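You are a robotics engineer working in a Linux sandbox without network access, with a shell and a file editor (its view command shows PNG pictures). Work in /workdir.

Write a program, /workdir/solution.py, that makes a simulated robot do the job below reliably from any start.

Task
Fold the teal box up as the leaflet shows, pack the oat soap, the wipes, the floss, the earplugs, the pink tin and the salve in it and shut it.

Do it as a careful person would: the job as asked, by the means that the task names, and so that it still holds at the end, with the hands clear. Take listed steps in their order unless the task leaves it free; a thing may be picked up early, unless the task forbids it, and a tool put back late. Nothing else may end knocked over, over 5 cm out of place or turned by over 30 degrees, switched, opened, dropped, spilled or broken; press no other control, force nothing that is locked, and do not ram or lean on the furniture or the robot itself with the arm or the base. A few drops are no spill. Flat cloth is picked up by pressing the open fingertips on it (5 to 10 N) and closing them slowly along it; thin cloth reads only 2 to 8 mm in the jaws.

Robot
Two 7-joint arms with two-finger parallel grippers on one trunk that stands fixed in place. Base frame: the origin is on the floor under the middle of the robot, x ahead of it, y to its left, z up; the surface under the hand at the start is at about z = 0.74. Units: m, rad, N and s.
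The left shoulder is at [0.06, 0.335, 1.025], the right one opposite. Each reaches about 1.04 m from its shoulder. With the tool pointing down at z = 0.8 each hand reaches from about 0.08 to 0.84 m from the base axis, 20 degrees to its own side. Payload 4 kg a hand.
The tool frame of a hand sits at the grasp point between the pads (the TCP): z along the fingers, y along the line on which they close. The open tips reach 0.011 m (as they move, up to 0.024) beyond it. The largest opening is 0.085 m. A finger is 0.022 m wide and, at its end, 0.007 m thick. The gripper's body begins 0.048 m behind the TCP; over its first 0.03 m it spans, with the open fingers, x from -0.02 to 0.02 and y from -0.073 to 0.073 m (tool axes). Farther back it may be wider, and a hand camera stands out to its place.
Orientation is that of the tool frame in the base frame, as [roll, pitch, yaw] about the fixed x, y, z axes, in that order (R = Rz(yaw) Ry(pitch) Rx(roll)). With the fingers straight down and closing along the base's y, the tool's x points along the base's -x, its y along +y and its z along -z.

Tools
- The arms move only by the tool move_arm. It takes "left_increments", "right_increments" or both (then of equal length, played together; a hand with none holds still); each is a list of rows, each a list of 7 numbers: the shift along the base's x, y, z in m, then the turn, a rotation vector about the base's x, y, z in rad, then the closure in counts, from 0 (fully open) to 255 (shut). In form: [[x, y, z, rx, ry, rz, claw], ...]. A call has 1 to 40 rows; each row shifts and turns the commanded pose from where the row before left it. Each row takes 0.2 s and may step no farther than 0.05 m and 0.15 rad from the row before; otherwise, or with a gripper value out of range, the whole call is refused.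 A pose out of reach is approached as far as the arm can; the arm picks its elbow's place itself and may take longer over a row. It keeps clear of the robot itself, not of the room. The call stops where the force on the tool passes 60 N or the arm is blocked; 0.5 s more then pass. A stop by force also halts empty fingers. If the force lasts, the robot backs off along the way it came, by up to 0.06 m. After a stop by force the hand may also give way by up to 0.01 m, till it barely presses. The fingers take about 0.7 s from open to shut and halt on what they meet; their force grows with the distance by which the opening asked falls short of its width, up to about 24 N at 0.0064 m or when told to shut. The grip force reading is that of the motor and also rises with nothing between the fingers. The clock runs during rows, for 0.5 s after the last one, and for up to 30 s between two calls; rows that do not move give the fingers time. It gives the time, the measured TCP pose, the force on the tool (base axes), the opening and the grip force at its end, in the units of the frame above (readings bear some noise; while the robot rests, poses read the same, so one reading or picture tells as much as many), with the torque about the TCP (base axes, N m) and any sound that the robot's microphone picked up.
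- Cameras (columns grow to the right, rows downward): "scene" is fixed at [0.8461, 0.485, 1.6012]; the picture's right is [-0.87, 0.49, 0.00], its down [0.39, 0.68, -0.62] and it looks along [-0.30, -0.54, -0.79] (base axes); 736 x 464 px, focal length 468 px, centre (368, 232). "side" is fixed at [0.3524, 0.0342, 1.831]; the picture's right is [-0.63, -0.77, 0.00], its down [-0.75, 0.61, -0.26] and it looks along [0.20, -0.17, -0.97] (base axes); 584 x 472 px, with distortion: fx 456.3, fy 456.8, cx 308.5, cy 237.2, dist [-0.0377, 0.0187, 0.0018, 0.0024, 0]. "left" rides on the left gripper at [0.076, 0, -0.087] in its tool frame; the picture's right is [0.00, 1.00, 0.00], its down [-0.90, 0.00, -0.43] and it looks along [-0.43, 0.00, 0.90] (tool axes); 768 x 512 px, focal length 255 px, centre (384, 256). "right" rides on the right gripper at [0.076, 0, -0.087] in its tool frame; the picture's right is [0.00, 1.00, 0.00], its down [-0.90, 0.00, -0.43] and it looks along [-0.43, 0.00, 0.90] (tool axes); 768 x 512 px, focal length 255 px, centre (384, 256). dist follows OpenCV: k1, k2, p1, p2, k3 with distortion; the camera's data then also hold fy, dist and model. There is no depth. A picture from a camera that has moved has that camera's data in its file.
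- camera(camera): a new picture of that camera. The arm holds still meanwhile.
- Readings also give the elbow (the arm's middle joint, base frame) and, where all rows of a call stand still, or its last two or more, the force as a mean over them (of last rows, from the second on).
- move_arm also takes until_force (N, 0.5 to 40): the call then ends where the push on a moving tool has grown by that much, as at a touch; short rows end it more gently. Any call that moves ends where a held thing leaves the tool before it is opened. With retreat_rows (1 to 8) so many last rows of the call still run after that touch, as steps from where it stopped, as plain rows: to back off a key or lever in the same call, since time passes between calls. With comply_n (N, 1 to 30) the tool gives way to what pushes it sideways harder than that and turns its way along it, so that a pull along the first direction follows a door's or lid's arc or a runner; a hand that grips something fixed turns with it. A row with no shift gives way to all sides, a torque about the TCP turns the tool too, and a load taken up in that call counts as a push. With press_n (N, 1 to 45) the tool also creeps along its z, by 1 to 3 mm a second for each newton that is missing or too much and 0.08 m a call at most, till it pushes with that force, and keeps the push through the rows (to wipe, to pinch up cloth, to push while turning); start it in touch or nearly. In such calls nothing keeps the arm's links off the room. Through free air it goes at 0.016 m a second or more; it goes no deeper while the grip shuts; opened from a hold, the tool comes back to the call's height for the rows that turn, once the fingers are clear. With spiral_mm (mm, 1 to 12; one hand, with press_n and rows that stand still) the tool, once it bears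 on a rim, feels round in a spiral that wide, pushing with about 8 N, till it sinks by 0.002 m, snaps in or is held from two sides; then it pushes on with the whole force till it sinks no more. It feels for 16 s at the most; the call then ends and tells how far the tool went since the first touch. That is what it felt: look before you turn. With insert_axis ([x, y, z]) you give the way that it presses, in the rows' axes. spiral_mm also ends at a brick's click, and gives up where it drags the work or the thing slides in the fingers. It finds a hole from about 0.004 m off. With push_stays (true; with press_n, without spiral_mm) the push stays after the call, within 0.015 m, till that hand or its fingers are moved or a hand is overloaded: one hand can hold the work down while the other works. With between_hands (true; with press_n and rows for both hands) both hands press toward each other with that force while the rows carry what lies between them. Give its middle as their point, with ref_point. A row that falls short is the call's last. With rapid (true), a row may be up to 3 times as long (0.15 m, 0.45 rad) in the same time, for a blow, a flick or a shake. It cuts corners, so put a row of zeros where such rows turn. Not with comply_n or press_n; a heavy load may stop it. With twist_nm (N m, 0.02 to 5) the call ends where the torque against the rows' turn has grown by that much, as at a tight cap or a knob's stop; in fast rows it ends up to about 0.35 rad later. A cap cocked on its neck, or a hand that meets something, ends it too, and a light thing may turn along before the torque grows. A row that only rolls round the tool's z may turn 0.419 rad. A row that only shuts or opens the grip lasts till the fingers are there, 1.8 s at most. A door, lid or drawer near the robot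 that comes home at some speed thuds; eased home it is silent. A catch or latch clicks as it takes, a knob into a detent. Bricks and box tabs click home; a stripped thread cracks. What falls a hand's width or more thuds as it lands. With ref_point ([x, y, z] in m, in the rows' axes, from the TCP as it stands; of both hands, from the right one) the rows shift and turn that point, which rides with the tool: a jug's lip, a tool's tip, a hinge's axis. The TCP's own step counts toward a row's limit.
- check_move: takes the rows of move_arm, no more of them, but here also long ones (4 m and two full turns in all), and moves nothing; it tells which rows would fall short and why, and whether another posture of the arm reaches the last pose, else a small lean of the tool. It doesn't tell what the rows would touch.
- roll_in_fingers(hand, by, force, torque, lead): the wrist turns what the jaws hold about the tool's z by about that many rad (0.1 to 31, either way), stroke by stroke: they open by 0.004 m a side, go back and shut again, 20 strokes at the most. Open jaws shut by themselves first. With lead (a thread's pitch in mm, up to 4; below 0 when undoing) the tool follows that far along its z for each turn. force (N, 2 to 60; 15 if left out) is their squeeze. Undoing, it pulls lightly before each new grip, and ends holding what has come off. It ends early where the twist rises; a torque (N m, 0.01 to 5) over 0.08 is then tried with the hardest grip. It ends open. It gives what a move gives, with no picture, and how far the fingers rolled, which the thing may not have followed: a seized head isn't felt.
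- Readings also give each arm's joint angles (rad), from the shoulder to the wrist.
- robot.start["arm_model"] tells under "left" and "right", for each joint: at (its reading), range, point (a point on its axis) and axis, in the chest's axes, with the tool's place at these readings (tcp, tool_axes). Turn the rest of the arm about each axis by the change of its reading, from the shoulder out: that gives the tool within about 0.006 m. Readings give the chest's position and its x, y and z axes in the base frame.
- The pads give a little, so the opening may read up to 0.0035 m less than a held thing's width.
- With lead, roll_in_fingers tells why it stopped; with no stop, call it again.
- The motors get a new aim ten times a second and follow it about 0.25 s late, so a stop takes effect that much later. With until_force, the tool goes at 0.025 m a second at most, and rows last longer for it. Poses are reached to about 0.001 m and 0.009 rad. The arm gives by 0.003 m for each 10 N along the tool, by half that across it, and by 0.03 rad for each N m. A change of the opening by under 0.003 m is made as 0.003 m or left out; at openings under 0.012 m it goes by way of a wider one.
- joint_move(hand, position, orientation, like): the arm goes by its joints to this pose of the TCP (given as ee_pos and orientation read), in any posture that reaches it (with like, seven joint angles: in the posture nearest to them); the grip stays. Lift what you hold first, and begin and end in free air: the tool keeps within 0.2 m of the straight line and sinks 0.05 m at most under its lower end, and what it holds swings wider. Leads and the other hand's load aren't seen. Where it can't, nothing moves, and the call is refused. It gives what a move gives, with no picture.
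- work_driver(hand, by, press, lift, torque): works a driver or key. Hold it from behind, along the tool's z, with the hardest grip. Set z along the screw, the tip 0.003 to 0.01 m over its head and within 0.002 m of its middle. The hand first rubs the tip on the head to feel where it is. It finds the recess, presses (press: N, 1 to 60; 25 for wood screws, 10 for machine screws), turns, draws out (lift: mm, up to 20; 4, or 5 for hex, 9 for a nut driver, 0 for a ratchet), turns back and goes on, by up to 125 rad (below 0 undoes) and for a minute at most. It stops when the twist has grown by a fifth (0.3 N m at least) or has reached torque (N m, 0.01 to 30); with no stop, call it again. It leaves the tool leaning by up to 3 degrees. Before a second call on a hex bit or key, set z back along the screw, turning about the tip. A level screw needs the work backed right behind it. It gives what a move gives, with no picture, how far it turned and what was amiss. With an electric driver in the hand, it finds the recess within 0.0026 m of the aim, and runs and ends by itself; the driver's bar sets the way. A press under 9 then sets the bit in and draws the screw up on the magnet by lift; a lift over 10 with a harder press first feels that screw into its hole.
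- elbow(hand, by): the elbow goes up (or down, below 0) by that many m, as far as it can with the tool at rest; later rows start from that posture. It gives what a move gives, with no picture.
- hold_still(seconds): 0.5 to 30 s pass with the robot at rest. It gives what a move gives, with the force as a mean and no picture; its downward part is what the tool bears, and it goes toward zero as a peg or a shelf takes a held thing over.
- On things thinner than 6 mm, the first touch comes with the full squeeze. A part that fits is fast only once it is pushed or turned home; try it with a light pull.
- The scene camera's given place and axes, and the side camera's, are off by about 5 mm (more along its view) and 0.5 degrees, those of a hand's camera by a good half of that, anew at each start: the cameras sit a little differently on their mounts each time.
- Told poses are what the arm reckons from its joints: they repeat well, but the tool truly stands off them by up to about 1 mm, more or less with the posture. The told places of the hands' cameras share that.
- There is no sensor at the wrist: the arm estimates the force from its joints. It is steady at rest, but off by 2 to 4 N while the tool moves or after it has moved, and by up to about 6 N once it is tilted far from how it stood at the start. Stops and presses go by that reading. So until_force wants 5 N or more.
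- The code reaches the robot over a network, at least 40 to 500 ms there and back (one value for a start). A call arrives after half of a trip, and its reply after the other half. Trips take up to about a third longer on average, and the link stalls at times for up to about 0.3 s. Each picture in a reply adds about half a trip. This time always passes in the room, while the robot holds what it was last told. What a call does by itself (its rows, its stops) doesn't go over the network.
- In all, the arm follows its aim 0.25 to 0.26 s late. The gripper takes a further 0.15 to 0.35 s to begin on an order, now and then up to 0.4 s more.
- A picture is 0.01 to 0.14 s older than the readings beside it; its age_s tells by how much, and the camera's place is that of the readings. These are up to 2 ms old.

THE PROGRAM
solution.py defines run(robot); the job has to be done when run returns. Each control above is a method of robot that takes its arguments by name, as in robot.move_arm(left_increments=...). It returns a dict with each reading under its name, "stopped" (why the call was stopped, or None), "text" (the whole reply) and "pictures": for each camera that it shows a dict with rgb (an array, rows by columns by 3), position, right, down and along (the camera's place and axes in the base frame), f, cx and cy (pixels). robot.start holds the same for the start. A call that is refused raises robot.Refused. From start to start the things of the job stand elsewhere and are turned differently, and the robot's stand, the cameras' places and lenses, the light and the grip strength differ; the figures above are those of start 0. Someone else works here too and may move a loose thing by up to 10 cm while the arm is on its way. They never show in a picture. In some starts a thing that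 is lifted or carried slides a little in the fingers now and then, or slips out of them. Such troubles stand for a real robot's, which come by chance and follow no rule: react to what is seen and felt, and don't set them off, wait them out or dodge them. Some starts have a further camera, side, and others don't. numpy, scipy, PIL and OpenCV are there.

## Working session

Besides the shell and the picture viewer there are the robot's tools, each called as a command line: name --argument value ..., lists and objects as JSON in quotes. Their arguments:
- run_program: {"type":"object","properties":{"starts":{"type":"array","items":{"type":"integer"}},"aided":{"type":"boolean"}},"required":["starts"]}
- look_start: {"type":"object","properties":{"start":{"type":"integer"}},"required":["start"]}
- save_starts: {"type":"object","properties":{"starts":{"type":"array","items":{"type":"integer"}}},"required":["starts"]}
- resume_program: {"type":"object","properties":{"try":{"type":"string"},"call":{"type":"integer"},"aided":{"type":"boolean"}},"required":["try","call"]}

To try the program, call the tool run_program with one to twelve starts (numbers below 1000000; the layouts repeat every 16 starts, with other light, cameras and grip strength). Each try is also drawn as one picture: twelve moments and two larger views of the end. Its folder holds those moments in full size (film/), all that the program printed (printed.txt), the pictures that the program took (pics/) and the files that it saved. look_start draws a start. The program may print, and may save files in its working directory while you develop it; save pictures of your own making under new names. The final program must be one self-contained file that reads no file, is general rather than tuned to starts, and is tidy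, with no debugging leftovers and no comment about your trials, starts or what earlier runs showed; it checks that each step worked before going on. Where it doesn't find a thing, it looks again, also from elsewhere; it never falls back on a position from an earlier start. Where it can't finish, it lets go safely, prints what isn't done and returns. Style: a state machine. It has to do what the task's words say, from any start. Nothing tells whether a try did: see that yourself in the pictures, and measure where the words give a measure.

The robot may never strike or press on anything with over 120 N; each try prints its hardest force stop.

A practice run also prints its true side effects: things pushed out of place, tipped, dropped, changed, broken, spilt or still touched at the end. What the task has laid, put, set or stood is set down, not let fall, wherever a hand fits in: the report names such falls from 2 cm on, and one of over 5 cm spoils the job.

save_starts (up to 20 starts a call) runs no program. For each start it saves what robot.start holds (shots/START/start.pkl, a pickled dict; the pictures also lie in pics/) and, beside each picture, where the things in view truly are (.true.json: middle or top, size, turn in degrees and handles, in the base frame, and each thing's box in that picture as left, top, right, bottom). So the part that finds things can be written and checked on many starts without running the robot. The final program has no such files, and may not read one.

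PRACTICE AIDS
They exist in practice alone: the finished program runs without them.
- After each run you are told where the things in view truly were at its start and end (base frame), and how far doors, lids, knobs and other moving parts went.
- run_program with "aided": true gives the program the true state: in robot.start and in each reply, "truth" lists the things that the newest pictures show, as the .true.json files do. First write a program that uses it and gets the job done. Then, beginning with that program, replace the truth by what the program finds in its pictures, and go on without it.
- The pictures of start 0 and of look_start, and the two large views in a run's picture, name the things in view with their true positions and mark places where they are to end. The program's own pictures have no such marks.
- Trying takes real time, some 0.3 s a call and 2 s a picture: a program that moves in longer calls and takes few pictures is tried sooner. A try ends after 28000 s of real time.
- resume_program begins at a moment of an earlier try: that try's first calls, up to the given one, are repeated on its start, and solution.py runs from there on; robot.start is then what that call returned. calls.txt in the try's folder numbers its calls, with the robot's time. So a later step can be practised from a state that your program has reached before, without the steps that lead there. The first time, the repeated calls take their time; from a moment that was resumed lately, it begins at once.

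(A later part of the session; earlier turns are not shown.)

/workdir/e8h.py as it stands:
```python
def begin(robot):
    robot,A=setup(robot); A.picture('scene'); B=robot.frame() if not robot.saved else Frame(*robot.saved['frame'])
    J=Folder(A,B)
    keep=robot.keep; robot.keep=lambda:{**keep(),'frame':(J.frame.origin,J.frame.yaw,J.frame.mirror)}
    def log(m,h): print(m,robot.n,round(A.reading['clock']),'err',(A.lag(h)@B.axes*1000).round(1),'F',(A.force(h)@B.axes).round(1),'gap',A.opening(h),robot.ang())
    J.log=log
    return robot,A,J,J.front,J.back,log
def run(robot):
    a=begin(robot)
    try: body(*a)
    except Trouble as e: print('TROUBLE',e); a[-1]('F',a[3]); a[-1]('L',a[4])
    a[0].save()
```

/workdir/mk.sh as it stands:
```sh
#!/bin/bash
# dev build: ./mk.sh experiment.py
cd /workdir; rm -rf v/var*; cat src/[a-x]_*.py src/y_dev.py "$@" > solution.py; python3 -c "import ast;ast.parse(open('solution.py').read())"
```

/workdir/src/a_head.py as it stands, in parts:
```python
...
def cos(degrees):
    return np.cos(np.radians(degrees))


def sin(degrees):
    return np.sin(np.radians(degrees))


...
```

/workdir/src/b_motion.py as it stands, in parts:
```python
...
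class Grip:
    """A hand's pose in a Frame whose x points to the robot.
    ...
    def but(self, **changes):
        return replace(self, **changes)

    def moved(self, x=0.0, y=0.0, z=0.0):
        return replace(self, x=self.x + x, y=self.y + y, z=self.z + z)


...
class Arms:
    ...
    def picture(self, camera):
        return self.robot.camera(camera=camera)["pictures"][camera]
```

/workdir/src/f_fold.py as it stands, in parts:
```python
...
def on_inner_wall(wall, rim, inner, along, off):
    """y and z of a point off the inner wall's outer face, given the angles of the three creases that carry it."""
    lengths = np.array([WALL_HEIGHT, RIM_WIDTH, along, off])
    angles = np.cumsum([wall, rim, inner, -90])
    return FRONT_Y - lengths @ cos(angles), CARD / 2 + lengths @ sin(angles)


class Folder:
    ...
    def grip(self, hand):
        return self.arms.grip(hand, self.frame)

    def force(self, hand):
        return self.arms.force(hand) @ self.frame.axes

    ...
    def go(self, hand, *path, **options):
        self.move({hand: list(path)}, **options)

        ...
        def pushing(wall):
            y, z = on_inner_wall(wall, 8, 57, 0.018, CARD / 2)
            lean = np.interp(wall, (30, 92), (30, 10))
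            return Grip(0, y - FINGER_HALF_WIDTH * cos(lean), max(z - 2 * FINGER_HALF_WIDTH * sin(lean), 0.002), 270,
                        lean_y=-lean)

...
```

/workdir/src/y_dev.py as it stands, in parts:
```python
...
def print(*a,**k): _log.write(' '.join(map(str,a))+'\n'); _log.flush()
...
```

resume_program --try "runs/028_start13" --call 74 --aided true

```text
start 13: the program ran to its end; ended at 212 s after 24 calls; force stops 0; side effects: order box right back ear is still touched; order box left back ear is still touched; picture: runs/029_start13/film.png
truly, at the start (base frame, m): teal box middle [0.581, 0.1, 0.741], turned -177.0 degrees; oat soap middle [0.484, 0.487, 0.75], turned 178.0 degrees; teal box inside top [0.581, 0.098, 0.743], turned -177.0 degrees; wipes middle [0.79, 0.367, 0.749], turned -132.0 degrees; floss middle [0.663, 0.41, 0.748], turned 49.0 degrees; earplugs middle [0.589, -0.312, 0.75], turned 154.0 degrees; pink tin middle [0.458, -0.235, 0.749], turned -106.0 degrees; salve middle [0.703, -0.246, 0.749], turned -96.0 degrees; teal box right lid wing middle [0.486, -0.111, 0.741], turned to 0.0 degrees (shut 90.0, open 0.0); teal box lid middle [0.593, -0.101, 0.741], turned to 0.0 degrees (shut 90.0, open 0.0); teal box lid flap middle [0.599, -0.195, 0.741], turned to 0.0 degrees (shut 90.0, open 0.0); teal box right back ear middle [0.469, -0.01, 0.741], turned to 0.0 degrees (shut 90.0, open 0.0); teal box back wall middle [0.587, -0.003, 0.741], turned to -0.0 degrees (shut 90.0, open 0.0); teal box left lid wing middle [0.7, -0.098, 0.741], turned to 0.0 degrees (shut 90.0, open 0.0); teal box inner wall middle [0.571, 0.262, 0.741], turned to -0.0 degrees (shut 90.0, open 0.0); teal box wall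 top middle [0.573, 0.233, 0.741], turned to -0.0 degrees (shut 90.0, open 0.0)
truly, at the end (base frame, m): teal box middle [0.581, 0.099, 0.741], turned -177.0 degrees; oat soap middle [0.484, 0.487, 0.75], turned 178.0 degrees; teal box inside top [0.581, 0.097, 0.743], turned -177.0 degrees; wipes middle [0.79, 0.367, 0.749], turned -132.0 degrees; floss middle [0.663, 0.41, 0.748], turned 49.0 degrees; earplugs middle [0.589, -0.312, 0.75], turned 154.0 degrees; pink tin middle [0.458, -0.235, 0.749], turned -106.0 degrees; salve middle [0.703, -0.246, 0.749], turned -96.0 degrees; teal box back wall middle [0.586, -0.004, 0.741], turned to 0.0 degrees (shut 90.0, open 0.0); teal box inner wall middle [0.576, 0.184, 0.798], turned to 76.8 degrees (shut 90.0, open 0.0); teal box right back ear middle [0.523, 0.024, 0.767], turned to 92.0 degrees (shut 90.0, open 0.0); teal box left back ear middle [0.646, 0.031, 0.767], turned to 94.0 degrees (shut 90.0, open 0.0); teal box wall top middle [0.575, 0.208, 0.787], turned to 33.3 degrees (shut 90.0, open 0.0); teal box front wall middle [0.576, 0.192, 0.763], turned to 52.2 degrees (shut 90.0, open 0.0); teal box right front ear middle [0.516, 0.169, 0.767], turned to 89.3 degrees (shut 90.0, open 0.0); teal box left front ear middle [0.638, 0.176, 0.767], turned to 89.5 degrees (shut 90.0, open 0.0)
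truly, parts that move: teal box right lid wing turns from 90 (shut) to 0 (open) degrees: 0 at the start, 0 to 0 on the way, 0 at the end; teal box lid turns from 90 (shut) to 0 (open) degrees: 0 at the start, 0 to 0 on the way, 0 at the end; teal box lid flap turns from 90 (shut) to 0 (open) degrees: 0 at the start, 0 to 0 on the way, 0 at the end; teal box right back ear turns from 90 (shut) to 0 (open) degrees: 0 at the start, 0 to 94.2 on the way, 92 at the end; teal box back wall turns from 90 (shut) to 0 (open) degrees: -0 at the start, -0 to 2.9 on the way, 0 at the end; teal box left lid wing turns from 90 (shut) to 0 (open) degrees: 0 at the start, 0 to 0 on the way, 0 at the end; teal box inner wall turns from 90 (shut) to 0 (open) degrees: -0 at the start, -0 to 136.7 on the way, 76.8 at the end; teal box wall top turns from 90 (shut) to 0 (open) degrees: -0 at the start, -0 to 59.4 on the way, 33.3 at the end
```

```bash
cd /workdir && ./ll
```

```text
== runs/029_start13
resumed /workdir/runs/028_start13/states.pkl 71 0.011400000000000002
start 72 175 err [1.9 0.9 1.8] F [1.1 0.8 3.8] gap 0.0343 [0.579, 0.099, 0.741] -176.0 0 fw=86 iw=125 lbe=93 lfe=90 rbe=92 rfe=90 wt=11
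Grip(x=np.float64(-4.4444147141761654e-17), y=np.float64(-0.06814566235153201), z=np.float64(0.03329158252824005), spin=np.float64(180.0), lean_x=np.float64(0.0), lean_y=np.float64(0.0), gap=np.float6
open 73 178 err [1.9 1.8 6.9] F [2.9 2.1 11.7] gap 0.0201 [0.579, 0.099, 0.741] -176.0 0 fw=91 iw=137 lbe=92 lfe=90 rbe=91 rfe=90 wt=23
pinch 74 180 err [2.4 -0.2 2.3] F [1.5 1.2 5.1] gap 0.0145 [0.578, 0.103, 0.741] -177.0 0 fw=91 iw=131 lbe=90 lfe=90 rbe=88 rfe=90 wt=39
36.6
down 76 182 err [2.5 -2.9 7.4] F [3.5 -3.6 28.1] gap 0.0092 [0.578, 0.103, 0.741] -177.0 0 fw=91 iw=122 lbe=90 lfe=90 rbe=88 rfe=90 wt=57
down 77 184 err [2.8 -3. 10. ] F [4.9 -4.6 47.1] gap 0.0092 [0.578, 0.103, 0.741] -177.0 0 fw=90 iw=121 lbe=90 lfe=90 rbe=88 rfe=90 wt=58
unload 78 185 err [2.6 -2.7 8.9] F [7.3 -5.4 18. ] gap 0.0092 [0.578, 0.103, 0.741] -177.0 0 fw=90 iw=120 lbe=90 lfe=90 rbe=88 rfe=90 wt=59
opened 79 187 err [3.5 0.2 -0.8] F [3.1 -1.1 -1. ] gap 0.0189 [0.58, 0.1, 0.742] -177.0 0 fw=90 iw=118 lbe=92 lfe=90 rbe=90 rfe=90 wt=50
open 80 189 err [3.3 0.9 -0.1] F [1.2 0.9 -3. ] gap 0.0219 [0.58, 0.1, 0.745] -177.0 3 bw=3 fw=90 iw=118 lbe=94 lfe=90 rbe=92 rfe=90 wt=47
pinch 81 190 err [3.1 -0.4 -1.8] F [1.8 -1.9 -0.2] gap 0.0092 [0.58, 0.101, 0.745] -177.0 2 bw=2 fw=91 iw=124 lbe=92 lfe=90 rbe=90 rfe=90 wt=56
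36.6
down 82 192 err [4.4 0.2 -2. ] F [1.5 -0.8 12. ] gap 0.0092 [0.579, 0.1, 0.741] -177.0 0 fw=90 iw=121 lbe=93 lfe=90 rbe=91 rfe=90 wt=58
down 83 194 err [4.6 0.2 0.9] F [2.5 -1.7 31.1] gap 0.0092 [0.579, 0.1, 0.741] -177.0 0 fw=90 iw=121 lbe=93 lfe=90 rbe=91 rfe=90 wt=59
unload 84 195 err [3.6 0.2 -0.3] F [3. -0.5 1.9] gap 0.0092 [0.58, 0.1, 0.741] -177.0 0 fw=90 iw=120 lbe=93 lfe=90 rbe=91 rfe=90 wt=59
opened 85 197 err [3.1 1. 0.3] F [0.2 0.7 -0.3] gap 0.0184 [0.58, 0.098, 0.741] -177.0 0 fw=90 iw=118 lbe=94 lfe=90 rbe=92 rfe=90 wt=51
open 86 199 err [3. 1.3 0.3] F [1.5 0.8 -1.7] gap 0.0224 [0.58, 0.1, 0.743] -177.0 1 bw=1 fw=90 iw=117 lbe=94 lfe=90 rbe=92 rfe=90 wt=47
pinch 87 201 err [3.1 -0.4 -0.2] F [1.5 -1.3 -1.3] gap 0.0092 [0.58, 0.101, 0.743] -177.0 1 fw=91 iw=124 lbe=92 lfe=90 rbe=90 rfe=90 wt=56
37.1
down 88 202 err [3.3 0.3 3.5] F [3.3 -3.9 18.9] gap 0.0092 [0.58, 0.1, 0.741] -177.0 0 fw=90 iw=122 lbe=93 lfe=90 rbe=91 rfe=90 wt=58
down 89 204 err [3.6 0.3 6.2] F [5.6 -5. 39.5] gap 0.0092 [0.58, 0.1, 0.741] -177.0 0 fw=90 iw=121 lbe=93 lfe=90 rbe=91 rfe=90 wt=59
unload 90 205 err [3.5 0.4 5.2] F [6.4 -3.8 8.1] gap 0.0092 [0.58, 0.1, 0.741] -177.0 0 fw=90 iw=120 lbe=93 lfe=90 rbe=91 rfe=90 wt=59
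opened 91 207 err [3.5 1.7 0.1] F [1.2 2.5 1.1] gap 0.0184 [0.581, 0.096, 0.741] -177.0 0 fw=90 iw=120 lbe=96 lfe=90 rbe=94 rfe=90 wt=52
free 93 210 err [3. 0.2 0.6] F [0.6 1.3 -1.9] gap 0.0405 [0.581, 0.099, 0.741] -177.0 0 fw=52 iw=77 lbe=94 lfe=90 rbe=92 rfe=89 wt=33
```

```bash
cd /workdir && cat > e15.py <<'E'
def body(robot,A,J,F,L,log):
    log('start',F)
    g=Grip(0,-.0715,.016,gap=.018)
    J.go(F,g.but(gap=.022),step=.005); log('up',F)
    g=g.but(x=-.03,lean_x=42,z=.018)
    J.go(F,g.but(gap=.022),step=.005); log('lean',F)
    g=g.but(gap=.0105,y=-.0733)
    J.go(F,g,g,step=.005); log('close',F); A.picture(F); A.picture('scene')
    for z in (.014,.011,.008,.005,.002,-.002,-.006):
        J.go(F,g.but(z=z),step=.002); log(f'down {z}',F)
        if J.force(F)[2]>35: break
    J.go(F,g.but(z=.012),step=.002); log('unload',F)
    J.go(F,g.but(gap=.04,z=.012)); J.go(F,g.but(gap=.04,z=.1)); log('free',F)
    A.picture(F); A.picture('scene')
E
./mk.sh e8h.py e15.py; grep -n "" runs/029_start13/calls.txt | sed -n 74,86p
```

```text
74:74 175.4 s camera
75:75 176.0 s camera
76:76 178.3 s move_arm
77:77 179.8 s move_arm
78:78 180.2 s camera
79:79 182.2 s move_arm
80:80 183.7 s move_arm
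81:81 185.2 s move_arm
82:82 186.8 s move_arm
83:83 188.8 s move_arm
84:84 190.5 s move_arm
85:85 192.4 s move_arm
86:86 193.8 s move_arm
```

resume_program --try "runs/029_start13" --call 82 --aided true

```text
start 13: the program ran to its end; ended at 212 s after 18 calls; force stops 0; side effects: order box right back ear is still touched; order box left back ear is still touched; picture: runs/030_start13/film.png
truly, at the start (base frame, m): teal box middle [0.581, 0.1, 0.741], turned -177.0 degrees; oat soap middle [0.484, 0.487, 0.75], turned 178.0 degrees; teal box inside top [0.581, 0.098, 0.743], turned -177.0 degrees; wipes middle [0.79, 0.367, 0.749], turned -132.0 degrees; floss middle [0.663, 0.41, 0.748], turned 49.0 degrees; earplugs middle [0.589, -0.312, 0.75], turned 154.0 degrees; pink tin middle [0.458, -0.235, 0.749], turned -106.0 degrees; salve middle [0.703, -0.246, 0.749], turned -96.0 degrees; teal box right lid wing middle [0.486, -0.111, 0.741], turned to 0.0 degrees (shut 90.0, open 0.0); teal box lid middle [0.593, -0.101, 0.741], turned to 0.0 degrees (shut 90.0, open 0.0); teal box lid flap middle [0.599, -0.195, 0.741], turned to 0.0 degrees (shut 90.0, open 0.0); teal box right back ear middle [0.469, -0.01, 0.741], turned to 0.0 degrees (shut 90.0, open 0.0); teal box back wall middle [0.587, -0.003, 0.741], turned to -0.0 degrees (shut 90.0, open 0.0); teal box left lid wing middle [0.7, -0.098, 0.741], turned to 0.0 degrees (shut 90.0, open 0.0); teal box inner wall middle [0.571, 0.262, 0.741], turned to -0.0 degrees (shut 90.0, open 0.0); teal box wall top middle [0.573, 0.233, 0.741], turned to -0.0 degrees (shut 90.0, open 0.0)
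truly, at the end (base frame, m): teal box middle [0.589, 0.106, 0.743], turned 178.0 degrees; oat soap middle [0.484, 0.487, 0.75], turned 178.0 degrees; teal box inside top [0.589, 0.104, 0.744], turned 178.0 degrees; wipes middle [0.79, 0.367, 0.749], turned -132.0 degrees; floss middle [0.663, 0.41, 0.748], turned 49.0 degrees; earplugs middle [0.589, -0.312, 0.75], turned 154.0 degrees; pink tin middle [0.458, -0.235, 0.749], turned -106.0 degrees; salve middle [0.703, -0.246, 0.749], turned -96.0 degrees; teal box back wall middle [0.586, 0.003, 0.741], turned to 1.0 degrees (shut 90.0, open 0.0); teal box inner wall middle [0.592, 0.19, 0.801], turned to 76.8 degrees (shut 90.0, open 0.0); teal box right back ear middle [0.525, 0.031, 0.767], turned to 82.2 degrees (shut 90.0, open 0.0); teal box left back ear middle [0.648, 0.03, 0.767], turned to 89.9 degrees (shut 90.0, open 0.0); teal box wall top middle [0.593, 0.214, 0.79], turned to 33.5 degrees (shut 90.0, open 0.0); teal box front wall middle [0.593, 0.198, 0.766], turned to 52.1 degrees (shut 90.0, open 0.0); teal box right front ear middle [0.531, 0.182, 0.77], turned to 88.6 degrees (shut 90.0, open 0.0); teal box left front ear middle [0.653, 0.177, 0.77], turned to 89.3 degrees (shut 90.0, open 0.0)
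truly, parts that move: teal box right lid wing turns from 90 (shut) to 0 (open) degrees: 0 at the start, 0 to 0 on the way, 0 at the end; teal box lid turns from 90 (shut) to 0 (open) degrees: 0 at the start, 0 to 0 on the way, 0 at the end; teal box lid flap turns from 90 (shut) to 0 (open) degrees: 0 at the start, 0 to 0 on the way, 0 at the end; teal box right back ear turns from 90 (shut) to 0 (open) degrees: 0 at the start, 0 to 91.7 on the way, 82.2 at the end; teal box back wall turns from 90 (shut) to 0 (open) degrees: -0 at the start, -0 to 3.8 on the way, 1 at the end; teal box left lid wing turns from 90 (shut) to 0 (open) degrees: 0 at the start, 0 to 0 on the way, 0 at the end; teal box inner wall turns from 90 (shut) to 0 (open) degrees: -0 at the start, -0 to 136.7 on the way, 76.8 at the end; teal box wall top turns from 90 (shut) to 0 (open) degrees: -0 at the start, -0 to 59.6 on the way, 33.5 at the end
```

```bash
cd /workdir && ./ll
```

```text
== runs/030_start13
resumed /workdir/runs/029_start13/states.pkl 79 0.0008000000000000437
start 80 187 err [3.3 0.2 -1. ] F [3.1 -1.1 -1. ] gap 0.0189 [0.58, 0.1, 0.742] -177.0 0 fw=90 iw=118 lbe=92 lfe=90 rbe=90 rfe=90 wt=49
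up 81 189 err [2.6 1.1 0.1] F [2.1 3. -2.8] gap 0.0219 [0.58, 0.102, 0.747] -177.0 4 bw=4 fw=90 iw=119 lbe=94 lfe=90 rbe=91 rfe=90 wt=48
lean 82 192 err [3.3 0.3 1.1] F [2. 1.8 4.4] gap 0.0224 [0.589, 0.104, 0.742] 177.0 0 fw=90 iw=120 lbe=92 lfe=90 rbe=84 rfe=90 wt=42
close 83 194 err [3.8 -0.1 0.5] F [1.8 0.9 4.4] gap 0.0136 [0.589, 0.102, 0.742] 178.0 0 fw=91 iw=126 lbe=93 lfe=90 rbe=85 rfe=90 wt=48
down 0.014 86 197 err [3.8 -0.2 4.1] F [4.7 0.3 11.7] gap 0.0133 [0.589, 0.102, 0.741] 178.0 0 fw=90 iw=123 lbe=93 lfe=90 rbe=85 rfe=90 wt=52
down 0.011 87 198 err [3.9 -0.5 7. ] F [6.4 -0.1 16.8] gap 0.0133 [0.589, 0.102, 0.741] 178.0 0 fw=90 iw=123 lbe=93 lfe=90 rbe=85 rfe=90 wt=53
down 0.008 88 199 err [3.1 -0.1 8.2] F [4.4 -1.1 18.7] gap 0.0128 [0.589, 0.102, 0.741] 178.0 0 fw=90 iw=122 lbe=93 lfe=90 rbe=85 rfe=90 wt=55
down 0.005 89 201 err [2.3 -0.6 8.8] F [2.8 -1.2 18.5] gap 0.0124 [0.589, 0.102, 0.741] 178.0 0 fw=90 iw=122 lbe=93 lfe=90 rbe=85 rfe=90 wt=56
down 0.002 90 202 err [1.8 -0.6 8.8] F [2.9 -2. 18.4] gap 0.0121 [0.589, 0.102, 0.741] 178.0 0 fw=90 iw=121 lbe=93 lfe=90 rbe=85 rfe=90 wt=58
down -0.002 91 204 err [1.4 -0.8 9. ] F [2. -2.5 19.2] gap 0.0121 [0.589, 0.102, 0.741] 178.0 0 fw=90 iw=120 lbe=93 lfe=90 rbe=85 rfe=90 wt=59
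down -0.006 92 205 err [1.4 -0.9 11.5] F [3.6 -3. 24.2] gap 0.0121 [0.589, 0.102, 0.741] 178.0 0 fw=90 iw=120 lbe=93 lfe=90 rbe=85 rfe=90 wt=60
unload 93 208 err [3. 0.9 0.3] F [0.9 4.3 3.1] gap 0.0116 [0.589, 0.101, 0.745] 178.0 3 bw=3 fw=90 iw=119 lbe=94 lfe=90 rbe=88 rfe=90 wt=60
free 95 211 err [2.9 0.2 1.3] F [0.5 1.8 2.9] gap 0.0399 [0.589, 0.106, 0.743] 178.0 1 bw=1 fw=52 iw=77 lbe=90 lfe=89 rbe=82 rfe=89 wt=34
```

```bash
cd /workdir && python3 - <<'E'
import cv2,glob,numpy as np
fs=sorted(glob.glob('runs/030_start13/film/*.png')); print(fs)
ps=sorted(glob.glob('runs/030_start13/pics/*.png')); print(ps[-6:])
a=cv2.imread(fs[-2]); print(a.shape)
l=cv2.imread([p for p in ps if 'left' in p][-2]); s=cv2.imread([p for p in ps if 'scene' in p][-2])
s=cv2.resize(s[130:330,260:560],(768,512),interpolation=cv2.INTER_CUBIC)
cv2.imwrite('v/a.png',np.hstack([l,s]))
E
```

```text
['runs/030_start13/film/00_175s.png', 'runs/030_start13/film/01_185s.png', 'runs/030_start13/film/02_185s.png', 'runs/030_start13/film/03_187s.png', 'runs/030_start13/film/04_187s.png', 'runs/030_start13/film/05_195s.png', 'runs/030_start13/film/06_195s.png', 'runs/030_start13/film/07_208s.png', 'runs/030_start13/film/08_208s.png', 'runs/030_start13/film/09_212s.png', 'runs/030_start13/film/10_212s.png', 'runs/030_start13/film/11_212s.png']
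['runs/030_start13/pics/113_scene.png', 'runs/030_start13/pics/117_left.png', 'runs/030_start13/pics/118_scene.png', 'runs/030_start13/pics/130_left.png', 'runs/030_start13/pics/131_scene.png']
(400, 640, 3)
```

View /workdir/v/a.png

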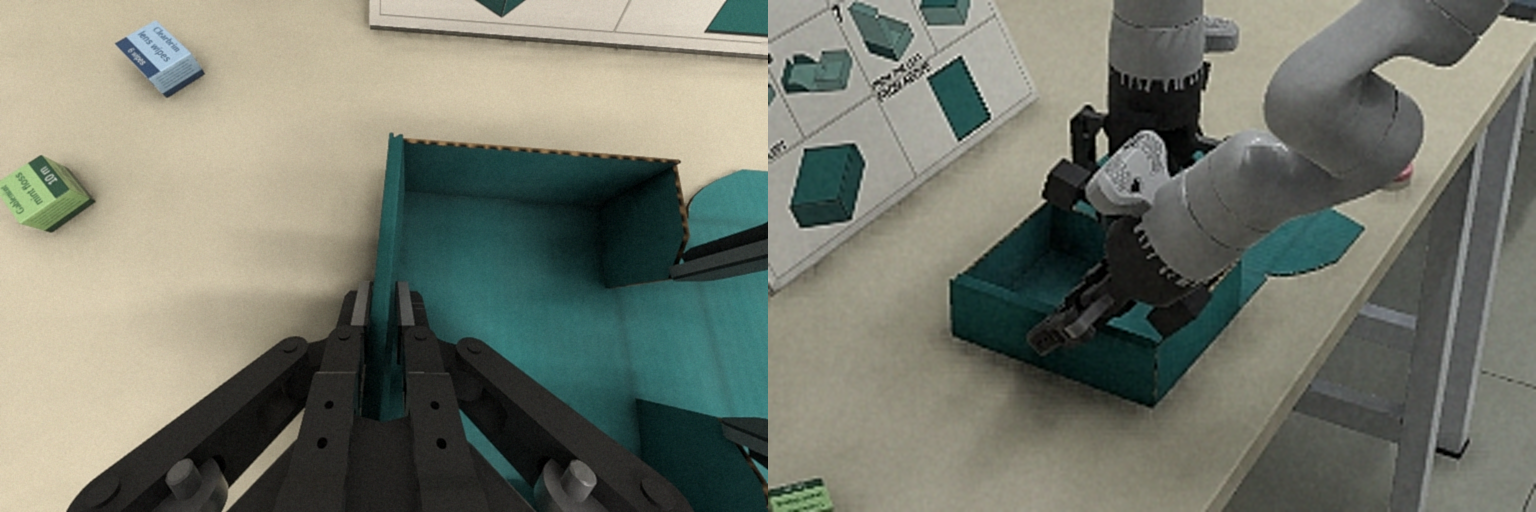

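```bash
cd /workdir
cat > e15.py <<'E'
def body(robot,A,J,F,L,log):
    log('start',F)
    X=-.025
    J.go(L,J.grip(L).pushing(z=-18),step=.003); log('L more',L)
    def at(th,p1,p2,gap,lean,d=.034):
        p=np.array(on_inner_wall(th,p1,p2,d,.0035))
        m=p-(gap/2+.002)*np.array([cos(lean),sin(lean)])
        return Grip(X,m[0],m[1]-(gap/2+.004)*sin(lean),180,-8,-lean,gap)
    g=at(45,3,42,0,25).moved(y=-.025)
    J.go(F,g,g)
    J.go(F,*[at(*a) for a in [(45,3,42,0,25),(60,6,50,0,15),(75,9,60,0,5),(85,12,68,.02,0),(88,15,80,.04,0)]],step=.01); log('up',F)
    J.go(F,*[at(*a) for a in [(88,20,92,.045,0),(88,30,100,.042,0),(90,30,115,.036,0)]],step=.005); log('over',F)
    g=Grip(X,-.0660,.016,180,-8,gap=.028)
    J.go(F,g,step=.005); log('low',F)
    g=g.but(gap=0,y=-.0715,z=.013)
    J.go(F,g,g,g,step=.005); log('pinch',F)
    g=g.but(y=-.0735,z=.011,push_z=-18)
    J.go(F,g,g,step=.002); log('down',F)
    p=Grip(.06,-.0735,.068,270,15)
    J.go(L,J.grip(L).pushing(),J.grip(L).pushing().but(z=.085),Grip(.06,.0,.085,270,15),p.but(z=.085),p); log('L above',L)
    J.go(L,p.but(z=.058,push_z=-8),step=.003); log('L touch',L)
    g=g.but(gap=.011,push_z=0)
    J.go(F,g,g); log('relax',F); A.picture(F); A.picture('scene')
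    for f in (15,25,35,45,52):
        J.go(L,p.but(z=.0562,push_z=-f),step=.003); log(f'press {f}',L)
    J.go(F,g.but(gap=.03)); log('F open',F)
    J.go(L,p.but(z=.06),p.but(z=.1)); log('L up',L)
    J.go(F,g.but(gap=.03,z=.1)); log('free',F)
    A.picture(F); A.picture('scene')
E
./mk.sh e8h.py e15.py; grep -n "" runs/028_start13/calls.txt | sed -n 54,64p
```

```text
54:54 149.8 s camera
55:55 151.5 s move_arm
56:56 152.8 s move_arm
57:57 154.6 s move_arm
58:58 155.7 s move_arm
59:59 156.1 s camera
60:60 156.7 s camera
61:61 159.5 s move_arm
62:62 159.9 s camera
63:63 161.6 s move_arm
64:64 163.0 s move_arm
```

resume_program --try "runs/028_start13" --call 60 --aided true

```text
start 13: the program ran to its end; ended at 187 s after 18 calls; force stops 0; side effects: order box front is still touched; order box roll is still touched; order box inner is still touched; picture: runs/031_start13/film.png
truly, at the start (base frame, m): teal box middle [0.581, 0.1, 0.741], turned -177.0 degrees; oat soap middle [0.484, 0.487, 0.75], turned 178.0 degrees; teal box inside top [0.581, 0.098, 0.743], turned -177.0 degrees; wipes middle [0.79, 0.367, 0.749], turned -132.0 degrees; floss middle [0.663, 0.41, 0.748], turned 49.0 degrees; earplugs middle [0.589, -0.312, 0.75], turned 154.0 degrees; pink tin middle [0.458, -0.235, 0.749], turned -106.0 degrees; salve middle [0.703, -0.246, 0.749], turned -96.0 degrees; teal box right lid wing middle [0.486, -0.111, 0.741], turned to 0.0 degrees (shut 90.0, open 0.0); teal box lid middle [0.593, -0.101, 0.741], turned to 0.0 degrees (shut 90.0, open 0.0); teal box lid flap middle [0.599, -0.195, 0.741], turned to 0.0 degrees (shut 90.0, open 0.0); teal box right back ear middle [0.469, -0.01, 0.741], turned to 0.0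 degrees (shut 90.0, open 0.0); teal box back wall middle [0.587, -0.003, 0.741], turned to -0.0 degrees (shut 90.0, open 0.0); teal box left lid wing middle [0.7, -0.098, 0.741], turned to 0.0 degrees (shut 90.0, open 0.0); teal box inner wall middle [0.571, 0.262, 0.741], turned to -0.0 degrees (shut 90.0, open 0.0); teal box wall top middle [0.573, 0.233, 0.741], turned to -0.0 degrees (shut 90.0, open 0.0)
truly, at the end (base frame, m): teal box middle [0.579, 0.1, 0.742], turned -177.0 degrees; oat soap middle [0.484, 0.487, 0.75], turned 178.0 degrees; teal box inside top [0.579, 0.099, 0.743], turned -177.0 degrees; wipes middle [0.79, 0.367, 0.749], turned -132.0 degrees; floss middle [0.663, 0.41, 0.748], turned 49.0 degrees; earplugs middle [0.589, -0.312, 0.75], turned 154.0 degrees; pink tin middle [0.458, -0.235, 0.749], turned -106.0 degrees; salve middle [0.703, -0.246, 0.749], turned -96.0 degrees; teal box inner wall middle [0.575, 0.169, 0.771], turned to 109.3 degrees (shut 90.0, open 0.0); teal box front wall middle [0.574, 0.177, 0.768], turned to 89.8 degrees (shut 90.0, open 0.0); teal box wall top middle [0.575, 0.174, 0.796], turned to 67.4 degrees (shut 90.0, open 0.0); teal box left front ear middle [0.637, 0.177, 0.769], turned to 89.6 degrees (shut 90.0, open 0.0); teal box right front ear middle [0.512, 0.17, 0.769], turned to 89.6 degrees (shut 90.0, open 0.0); teal box right side middle [0.487, 0.095, 0.768], turned to 88.2 degrees (shut 90.0, open 0.0); teal box left side middle [0.671, 0.106, 0.768], turned to 88.2 degrees (shut 90.0, open 0.0); teal box left back ear middle [0.646, 0.032, 0.769], turned to 92.0 degrees (shut 90.0, open 0.0)
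truly, parts that move: teal box right lid wing turns from 90 (shut) to 0 (open) degrees: 0 at the start, 0 to 0 on the way, 0 at the end; teal box lid turns from 90 (shut) to 0 (open) degrees: 0 at the start, 0 to 0 on the way, 0 at the end; teal box lid flap turns from 90 (shut) to 0 (open) degrees: 0 at the start, 0 to 0 on the way, 0 at the end; teal box right back ear turns from 90 (shut) to 0 (open) degrees: 0 at the start, 0 to 92 on the way, 90.9 at the end; teal box back wall turns from 90 (shut) to 0 (open) degrees: -0 at the start, -0 to 0.2 on the way, 0.1 at the end; teal box left lid wing turns from 90 (shut) to 0 (open) degrees: 0 at the start, 0 to 0 on the way, 0 at the end; teal box inner wall turns from 90 (shut) to 0 (open) degrees: -0 at the start, -0 to 140.2 on the way, 109.3 at the end; teal box wall top turns from 90 (shut) to 0 (open) degrees: -0 at the start, -0 to 70 on the way, 67.4 at the end
```

```bash
cd /workdir && ./ll
```

```text
== runs/031_start13
resumed /workdir/runs/028_start13/states.pkl 57 0.011699999999999858
start 58 157 err [2. 0.7 0. ] F [1.6 0.7 -1.3] gap 0.0 [0.579, 0.099, 0.741] -176.0 0 fw=41 iw=41 lbe=93 ls=92 rbe=92 rs=91 wt=3
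L more 59 158 err [1.4 0.1 -4.3] F [-0. -0.3 11.7] gap 0.07 [0.579, 0.099, 0.741] -176.0 0 fw=41 iw=41 lbe=93 ls=92 rbe=92 rs=92 wt=3
up 61 165 err [2.7 1.1 1.3] F [0.5 -0. 3.6] gap 0.0405 [0.579, 0.099, 0.741] -176.0 0 fw=89 iw=78 lbe=93 lfe=90 ls=92 rbe=92 wt=10
over 62 167 err [2.5 1.5 1.9] F [0.6 1.2 3.2] gap 0.0367 [0.579, 0.099, 0.741] -176.0 0 fw=86 iw=124 lbe=93 lfe=90 rbe=92 rfe=90 wt=12
low 63 170 err [2.9 1.9 0.4] F [1.6 1.9 3.3] gap 0.0284 [0.579, 0.099, 0.741] -176.0 0 fw=90 iw=140 lbe=92 lfe=90 ls=92 rbe=92 wt=10
pinch 64 172 err [3. 0.9 2.5] F [3.3 2.4 3.4] gap 0.0151 [0.579, 0.1, 0.741] -176.0 0 fw=91 iw=130 lbe=92 lfe=90 rbe=91 rfe=90 wt=39
down 65 174 err [3.4 0. 3.3] F [2.8 -0.4 21.7] gap 0.0095 [0.579, 0.1, 0.741] -176.0 0 fw=91 iw=124 lbe=92 lfe=90 rbe=91 rfe=90 wt=56
L above 66 177 err [-0.6 0.3 0.4] F [-0.2 0.7 0.1] gap 0.0 [0.579, 0.1, 0.742] -176.0 0 fw=90 iw=121 lbe=92 lfe=90 ls=92 rfe=90 rs=92 wt=59
L touch 67 178 err [1.3 0.7 0.3] F [1.6 1.5 9. ] gap 0.0 [0.579, 0.1, 0.742] -176.0 0 fw=90 iw=120 lbe=92 lfe=90 ls=92 rfe=90 rs=92 wt=59
relax 68 180 err [3.3 0.7 -0.6] F [2.5 -0.9 -1.5] gap 0.0116 [0.579, 0.1, 0.742] -176.0 0 fw=90 iw=118 lbe=92 lfe=90 ls=92 rfe=90 rs=92 wt=58
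press 15 71 182 err [0.9 0.3 1.9] F [1.6 1.1 18. ] gap 0.0 [0.579, 0.1, 0.742] -176.0 0 fw=90 iw=118 lbe=92 lfe=90 ls=91 rfe=90 rs=91 wt=59
press 25 72 183 err [0.7 0.8 0.7] F [0.5 1.7 25.4] gap 0.0 [0.579, 0.1, 0.742] -176.0 0 fw=90 iw=108 lbe=92 lfe=90 ls=88 rfe=90 rs=88 wt=70
press 35 73 184 err [0.8 0.9 0.5] F [1. 1.7 34.1] gap 0.0 [0.579, 0.1, 0.742] -176.0 0 fw=90 iw=108 lbe=92 lfe=90 ls=88 rfe=90 rs=88 wt=70
press 45 74 185 err [1. 0.9 0.3] F [1. 2.1 43.6] gap 0.0 [0.579, 0.1, 0.742] -176.0 0 fw=90 iw=107 lbe=92 lfe=90 ls=88 rfe=90 rs=88 wt=70
 >> 75 move_arm stops so far: 1
 >> 75 move_arm stopped in row 1 (right hand): the arm was blocked; the commanded pose is now the measured one
 STOP stopped in row 1 (right hand): the arm was blocked; the commanded pose is now the measured one
TROUBLE a hand was stopped on its way
F 75 187 err [0. 0. 0.] F [1.9 -1.6 0. ] gap 0.0116 [0.579, 0.1, 0.742] -177.0 0 fw=90 iw=109 lbe=92 lfe=90 ls=88 rfe=90 rs=88 wt=68
L 75 187 err [0. 0. 0.] F [0.8 1.6 3.4] gap 0.0 [0.579, 0.1, 0.742] -177.0 0 fw=90 iw=109 lbe=92 lfe=90 ls=88 rfe=90 rs=88 wt=68
```

```bash
cd /workdir && grep -n "" runs/031_start13/calls.txt | sed -n 66,80p
cat > e16.py <<'E'
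def body(robot,A,J,F,L,log):
    log('start',F); g=J.grip(F); p=J.grip(L).pushing().but(z=.0562); print(g.gap,g.push_z)
    if g.gap>0:
        J.go(L,p.but(push_z=-30),step=.003); log('press',L)
        g=g.but(gap=0); J.go(F,g,g,g); log('pinch',F)
        J.go(F,g.but(push_z=-20),step=.002); log('drag',F)
    for f in (25,35,45):
        J.go(L,p.but(push_z=-f),step=.003); log(f'press {f}',L)
    J.go(F,g.but(push_z=-35),step=.002); log('drag',F)
    g=g.pushing(); J.go(F,g)
    J.go(F,g.but(gap=.03),g.but(gap=.03)); log('F open',F)
    J.go(L,p.but(z=.06),p.but(z=.1)); log('L up',L)
    J.go(F,g.but(gap=.03,z=.1)); log('free',F)
    A.picture(F); A.picture('scene')
E
./mk.sh e8h.py e16.py
```

```text
66:66 169.5 s move_arm
67:67 172.2 s move_arm
68:68 173.9 s move_arm
69:69 176.6 s move_arm
70:70 178.2 s move_arm
71:71 179.7 s move_arm
72:72 180.1 s camera
73:73 180.7 s camera
74:74 182.2 s move_arm
75:75 183.3 s move_arm
76:76 184.3 s move_arm
77:77 185.4 s move_arm
78:78 187.0 s move_arm
```

resume_program --try "runs/031_start13" --call 75 --aided true

```text
start 13: the program ran to its end; ended at 201 s after 14 calls; force stops 0; side effects: none; picture: runs/032_start13/film.png
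truly, at the start (base frame, m): teal box middle [0.581, 0.1, 0.741], turned -177.0 degrees; oat soap middle [0.484, 0.487, 0.75], turned 178.0 degrees; teal box inside top [0.581, 0.098, 0.743], turned -177.0 degrees; wipes middle [0.79, 0.367, 0.749], turned -132.0 degrees; floss middle [0.663, 0.41, 0.748], turned 49.0 degrees; earplugs middle [0.589, -0.312, 0.75], turned 154.0 degrees; pink tin middle [0.458, -0.235, 0.749], turned -106.0 degrees; salve middle [0.703, -0.246, 0.749], turned -96.0 degrees; teal box right lid wing middle [0.486, -0.111, 0.741], turned to 0.0 degrees (shut 90.0, open 0.0); teal box lid middle [0.593, -0.101, 0.741], turned to 0.0 degrees (shut 90.0, open 0.0); teal box lid flap middle [0.599, -0.195, 0.741], turned to 0.0 degrees (shut 90.0, open 0.0); teal box right back ear middle [0.469, -0.01, 0.741], turned to 0.0 degrees (shut 90.0, open 0.0); teal box back wall middle [0.587, -0.003, 0.741], turned to -0.0 degrees (shut 90.0, open 0.0); teal box left lid wing middle [0.7, -0.098, 0.741], turned to 0.0 degrees (shut 90.0, open 0.0); teal box inner wall middle [0.571, 0.262, 0.741], turned to -0.0 degrees (shut 90.0, open 0.0); teal box wall top middle [0.573, 0.233, 0.741], turned to -0.0 degrees (shut 90.0, open 0.0)
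truly, at the end (base frame, m): teal box middle [0.578, 0.1, 0.742], turned -177.0 degrees; oat soap middle [0.484, 0.487, 0.75], turned 178.0 degrees; teal box inside top [0.578, 0.098, 0.743], turned -177.0 degrees; wipes middle [0.79, 0.367, 0.749], turned -132.0 degrees; floss middle [0.663, 0.41, 0.748], turned 49.0 degrees; earplugs middle [0.589, -0.312, 0.75], turned 154.0 degrees; pink tin middle [0.458, -0.235, 0.749], turned -106.0 degrees; salve middle [0.703, -0.246, 0.749], turned -96.0 degrees; teal box wall top middle [0.574, 0.173, 0.795], turned to 89.2 degrees (shut 90.0, open 0.0); teal box right front ear middle [0.512, 0.169, 0.768], turned to 89.6 degrees (shut 90.0, open 0.0); teal box inner wall middle [0.574, 0.169, 0.769], turned to 90.1 degrees (shut 90.0, open 0.0); teal box front wall middle [0.574, 0.176, 0.768], turned to 89.5 degrees (shut 90.0, open 0.0); teal box right side middle [0.487, 0.094, 0.768], turned to 89.3 degrees (shut 90.0, open 0.0); teal box left side middle [0.67, 0.105, 0.768], turned to 89.3 degrees (shut 90.0, open 0.0); teal box right back ear middle [0.52, 0.023, 0.768], turned to 90.9 degrees (shut 90.0, open 0.0); teal box left back ear middle [0.645, 0.031, 0.768], turned to 92.0 degrees (shut 90.0, open 0.0)
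truly, parts that move: teal box right lid wing turns from 90 (shut) to 0 (open) degrees: 0 at the start, 0 to 0 on the way, 0 at the end; teal box lid turns from 90 (shut) to 0 (open) degrees: 0 at the start, 0 to 0 on the way, 0 at the end; teal box lid flap turns from 90 (shut) to 0 (open) degrees: 0 at the start, 0 to 0 on the way, 0 at the end; teal box right back ear turns from 90 (shut) to 0 (open) degrees: 0 at the start, 0 to 91.9 on the way, 90.9 at the end; teal box back wall turns from 90 (shut) to 0 (open) degrees: -0 at the start, -0 to 0.1 on the way, 0.1 at the end; teal box left lid wing turns from 90 (shut) to 0 (open) degrees: 0 at the start, 0 to 0 on the way, 0 at the end; teal box inner wall turns from 90 (shut) to 0 (open) degrees: -0 at the start, -0 to 140.2 on the way, 90.1 at the end; teal box wall top turns from 90 (shut) to 0 (open) degrees: -0 at the start, -0 to 90.3 on the way, 89.2 at the end
```

```bash
cd /workdir && ./ll
```

```text
== runs/032_start13
resumed /workdir/runs/031_start13/states.pkl 72 0.0005999999999999339
start 73 183 err [2.8 0.6 0. ] F [1.1 -2. -1.6] gap 0.0116 [0.579, 0.1, 0.742] -176.0 0 fw=90 iw=108 lbe=92 lfe=90 ls=88 rfe=90 rs=88 wt=70
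0.011 0.0
press 74 185 err [1.1 1. 0.7] F [0.6 1.1 29. ] gap 0.0 [0.579, 0.1, 0.742] -176.0 0 fw=90 iw=108 lbe=92 lfe=90 ls=88 rfe=90 rs=88 wt=70
pinch 75 187 err [3. 0.2 0.4] F [0.2 -2.6 -0.3] gap 0.0095 [0.579, 0.1, 0.742] -176.0 0 fw=90 iw=109 lbe=92 lfe=90 ls=88 rfe=90 rs=88 wt=71
drag 76 188 err [3.1 0.2 0.3] F [-0.2 -2.9 18. ] gap 0.0092 [0.579, 0.1, 0.742] -176.0 0 fw=90 iw=108 lbe=92 lfe=90 ls=88 rfe=90 rs=88 wt=72
press 25 77 189 err [0.9 1.3 0.3] F [1.2 1.6 24.9] gap 0.0 [0.579, 0.1, 0.742] -177.0 0 fw=90 iw=107 lbe=92 lfe=90 ls=88 rfe=90 rs=88 wt=74
press 35 78 190 err [1. 1.5 -0. ] F [0.5 1.1 33. ] gap 0.0 [0.579, 0.1, 0.742] -177.0 0 fw=90 iw=105 lbe=92 lfe=90 ls=89 rfe=90 rs=89 wt=76
 >> 79 move_arm heard: click, click
press 45 79 192 err [1.2 1.3 -0.8] F [1. 2.5 41.8] gap 0.0 [0.579, 0.1, 0.742] -177.0 0 fw=90 iw=100 lbe=92 lfe=90 ls=89 rfe=90 rs=89 wt=81
drag 80 193 err [3.6 -0. -1.5] F [-1.4 -2.5 28. ] gap 0.0095 [0.579, 0.1, 0.742] -177.0 1 fw=90 iw=93 lbe=92 lfe=90 ls=89 rfe=90 rs=89 wt=87
F open 82 196 err [3.1 0.8 0.5] F [1.9 0.4 -0.2] gap 0.0304 [0.579, 0.1, 0.743] -177.0 1 fw=90 iw=90 lbe=92 lfe=90 ls=89 rfe=90 rs=89 wt=90
L up 83 198 err [-0.3 -0.3 0.1] F [-0.7 0.6 -0.7] gap 0.0 [0.578, 0.1, 0.742] -177.0 0 fw=90 iw=90 lbe=92 lfe=90 ls=89 rfe=90 rs=89 wt=89
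free 84 200 err [3.2 0.3 0.8] F [1.9 -1.2 -0.6] gap 0.0304 [0.578, 0.1, 0.742] -177.0 0 fw=90 iw=90 lfe=90 ls=89 rbe=91 rfe=90 rs=89 wt=89
```

resume_program --try "runs/031_start13" --call 70 --aided true

```text
start 13: the program ran to its end; ended at 192 s after 11 calls; force stops 0; side effects: none; picture: runs/033_start13/film.png
truly, at the start (base frame, m): teal box middle [0.581, 0.1, 0.741], turned -177.0 degrees; oat soap middle [0.484, 0.487, 0.75], turned 178.0 degrees; teal box inside top [0.581, 0.098, 0.743], turned -177.0 degrees; wipes middle [0.79, 0.367, 0.749], turned -132.0 degrees; floss middle [0.663, 0.41, 0.748], turned 49.0 degrees; earplugs middle [0.589, -0.312, 0.75], turned 154.0 degrees; pink tin middle [0.458, -0.235, 0.749], turned -106.0 degrees; salve middle [0.703, -0.246, 0.749], turned -96.0 degrees; teal box right lid wing middle [0.486, -0.111, 0.741], turned to 0.0 degrees (shut 90.0, open 0.0); teal box lid middle [0.593, -0.101, 0.741], turned to 0.0 degrees (shut 90.0, open 0.0); teal box lid flap middle [0.599, -0.195, 0.741], turned to 0.0 degrees (shut 90.0, open 0.0); teal box right back ear middle [0.469, -0.01, 0.741], turned to 0.0 degrees (shut 90.0, open 0.0); teal box back wall middle [0.587, -0.003, 0.741], turned to -0.0 degrees (shut 90.0, open 0.0); teal box left lid wing middle [0.7, -0.098, 0.741], turned to 0.0 degrees (shut 90.0, open 0.0); teal box inner wall middle [0.571, 0.262, 0.741], turned to -0.0 degrees (shut 90.0, open 0.0); teal box wall top middle [0.573, 0.233, 0.741], turned to -0.0 degrees (shut 90.0, open 0.0)
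truly, at the end (base frame, m): teal box middle [0.579, 0.1, 0.742], turned -176.0 degrees; oat soap middle [0.484, 0.487, 0.75], turned 178.0 degrees; teal box inside top [0.579, 0.098, 0.743], turned -176.0 degrees; wipes middle [0.79, 0.367, 0.749], turned -132.0 degrees; floss middle [0.663, 0.41, 0.748], turned 49.0 degrees; earplugs middle [0.589, -0.312, 0.75], turned 154.0 degrees; pink tin middle [0.458, -0.235, 0.749], turned -106.0 degrees; salve middle [0.703, -0.246, 0.749], turned -96.0 degrees; teal box wall top middle [0.574, 0.173, 0.794], turned to 92.1 degrees (shut 90.0, open 0.0); teal box right front ear middle [0.512, 0.169, 0.767], turned to 89.6 degrees (shut 90.0, open 0.0); teal box front wall middle [0.574, 0.177, 0.768], turned to 89.5 degrees (shut 90.0, open 0.0); teal box inner wall middle [0.574, 0.17, 0.768], turned to 87.1 degrees (shut 90.0, open 0.0); teal box right side middle [0.488, 0.094, 0.768], turned to 91.3 degrees (shut 90.0, open 0.0); teal box left side middle [0.669, 0.106, 0.768], turned to 91.3 degrees (shut 90.0, open 0.0); teal box right back ear middle [0.522, 0.023, 0.767], turned to 90.9 degrees (shut 90.0, open 0.0); teal box left back ear middle [0.645, 0.032, 0.767], turned to 92.0 degrees (shut 90.0, open 0.0)
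truly, parts that move: teal box right lid wing turns from 90 (shut) to 0 (open) degrees: 0 at the start, 0 to 0 on the way, 0 at the end; teal box lid turns from 90 (shut) to 0 (open) degrees: 0 at the start, 0 to 0 on the way, 0 at the end; teal box lid flap turns from 90 (shut) to 0 (open) degrees: 0 at the start, 0 to 0 on the way, 0 at the end; teal box right back ear turns from 90 (shut) to 0 (open) degrees: 0 at the start, 0 to 91.9 on the way, 90.9 at the end; teal box back wall turns from 90 (shut) to 0 (open) degrees: -0 at the start, -0 to 0.1 on the way, 0.1 at the end; teal box left lid wing turns from 90 (shut) to 0 (open) degrees: 0 at the start, 0 to 0 on the way, 0 at the end; teal box inner wall turns from 90 (shut) to 0 (open) degrees: -0 at the start, -0 to 140.2 on the way, 87.1 at the end; teal box wall top turns from 90 (shut) to 0 (open) degrees: -0 at the start, -0 to 93.3 on the way, 92.1 at the end
```

```bash
cd /workdir && ./ll
```

```text
== runs/033_start13
resumed /workdir/runs/031_start13/states.pkl 67 0.0004999999999999449
start 68 178 err [3.2 -0.1 2.7] F [3. -0.8 21.3] gap 0.0092 [0.579, 0.1, 0.742] -176.0 0 fw=90 iw=120 lbe=92 lfe=90 ls=92 rfe=90 rs=92 wt=60
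0.0 -18.0
press 25 69 180 err [1.6 0.8 1.6] F [1.6 2.4 25.8] gap 0.0 [0.579, 0.1, 0.742] -176.0 1 fw=90 iw=119 lbe=92 lfe=90 ls=92 rfe=90 rs=92 wt=60
press 35 70 181 err [1.4 0.9 0.7] F [2.4 2.5 35.7] gap 0.0 [0.579, 0.1, 0.742] -176.0 1 fw=90 iw=114 lbe=92 lfe=90 ls=92 rfe=90 rs=92 wt=66
press 45 71 182 err [1.6 1. 0.4] F [2.1 2. 43.5] gap 0.0 [0.579, 0.1, 0.742] -176.0 0 fw=90 iw=112 lbe=92 lfe=90 ls=92 rfe=90 rs=92 wt=68
drag 72 184 err [3.4 -0.6 1.5] F [1.8 -1.2 34.6] gap 0.0095 [0.579, 0.1, 0.742] -176.0 0 fw=90 iw=109 lbe=92 lfe=90 ls=92 rfe=90 rs=92 wt=71
 >> 73 move_arm heard: click, click
F open 74 188 err [3.1 0.1 -0.1] F [1.1 -1.5 -0.9] gap 0.0304 [0.579, 0.1, 0.743] -176.0 1 fw=90 iw=87 lbe=92 lfe=90 ls=91 rfe=90 rs=91 wt=93
L up 75 190 err [0.1 0.3 0.1] F [0.2 0.4 -0.4] gap 0.0 [0.579, 0.1, 0.742] -176.0 0 fw=90 iw=87 lbe=92 lfe=90 ls=91 rfe=90 rs=91 wt=92
free 76 191 err [2.8 -0.8 -0.1] F [1. -2.3 -1.4] gap 0.0304 [0.579, 0.1, 0.742] -176.0 0 fw=90 iw=87 lfe=90 ls=91 rbe=91 rfe=90 rs=91 wt=92
```

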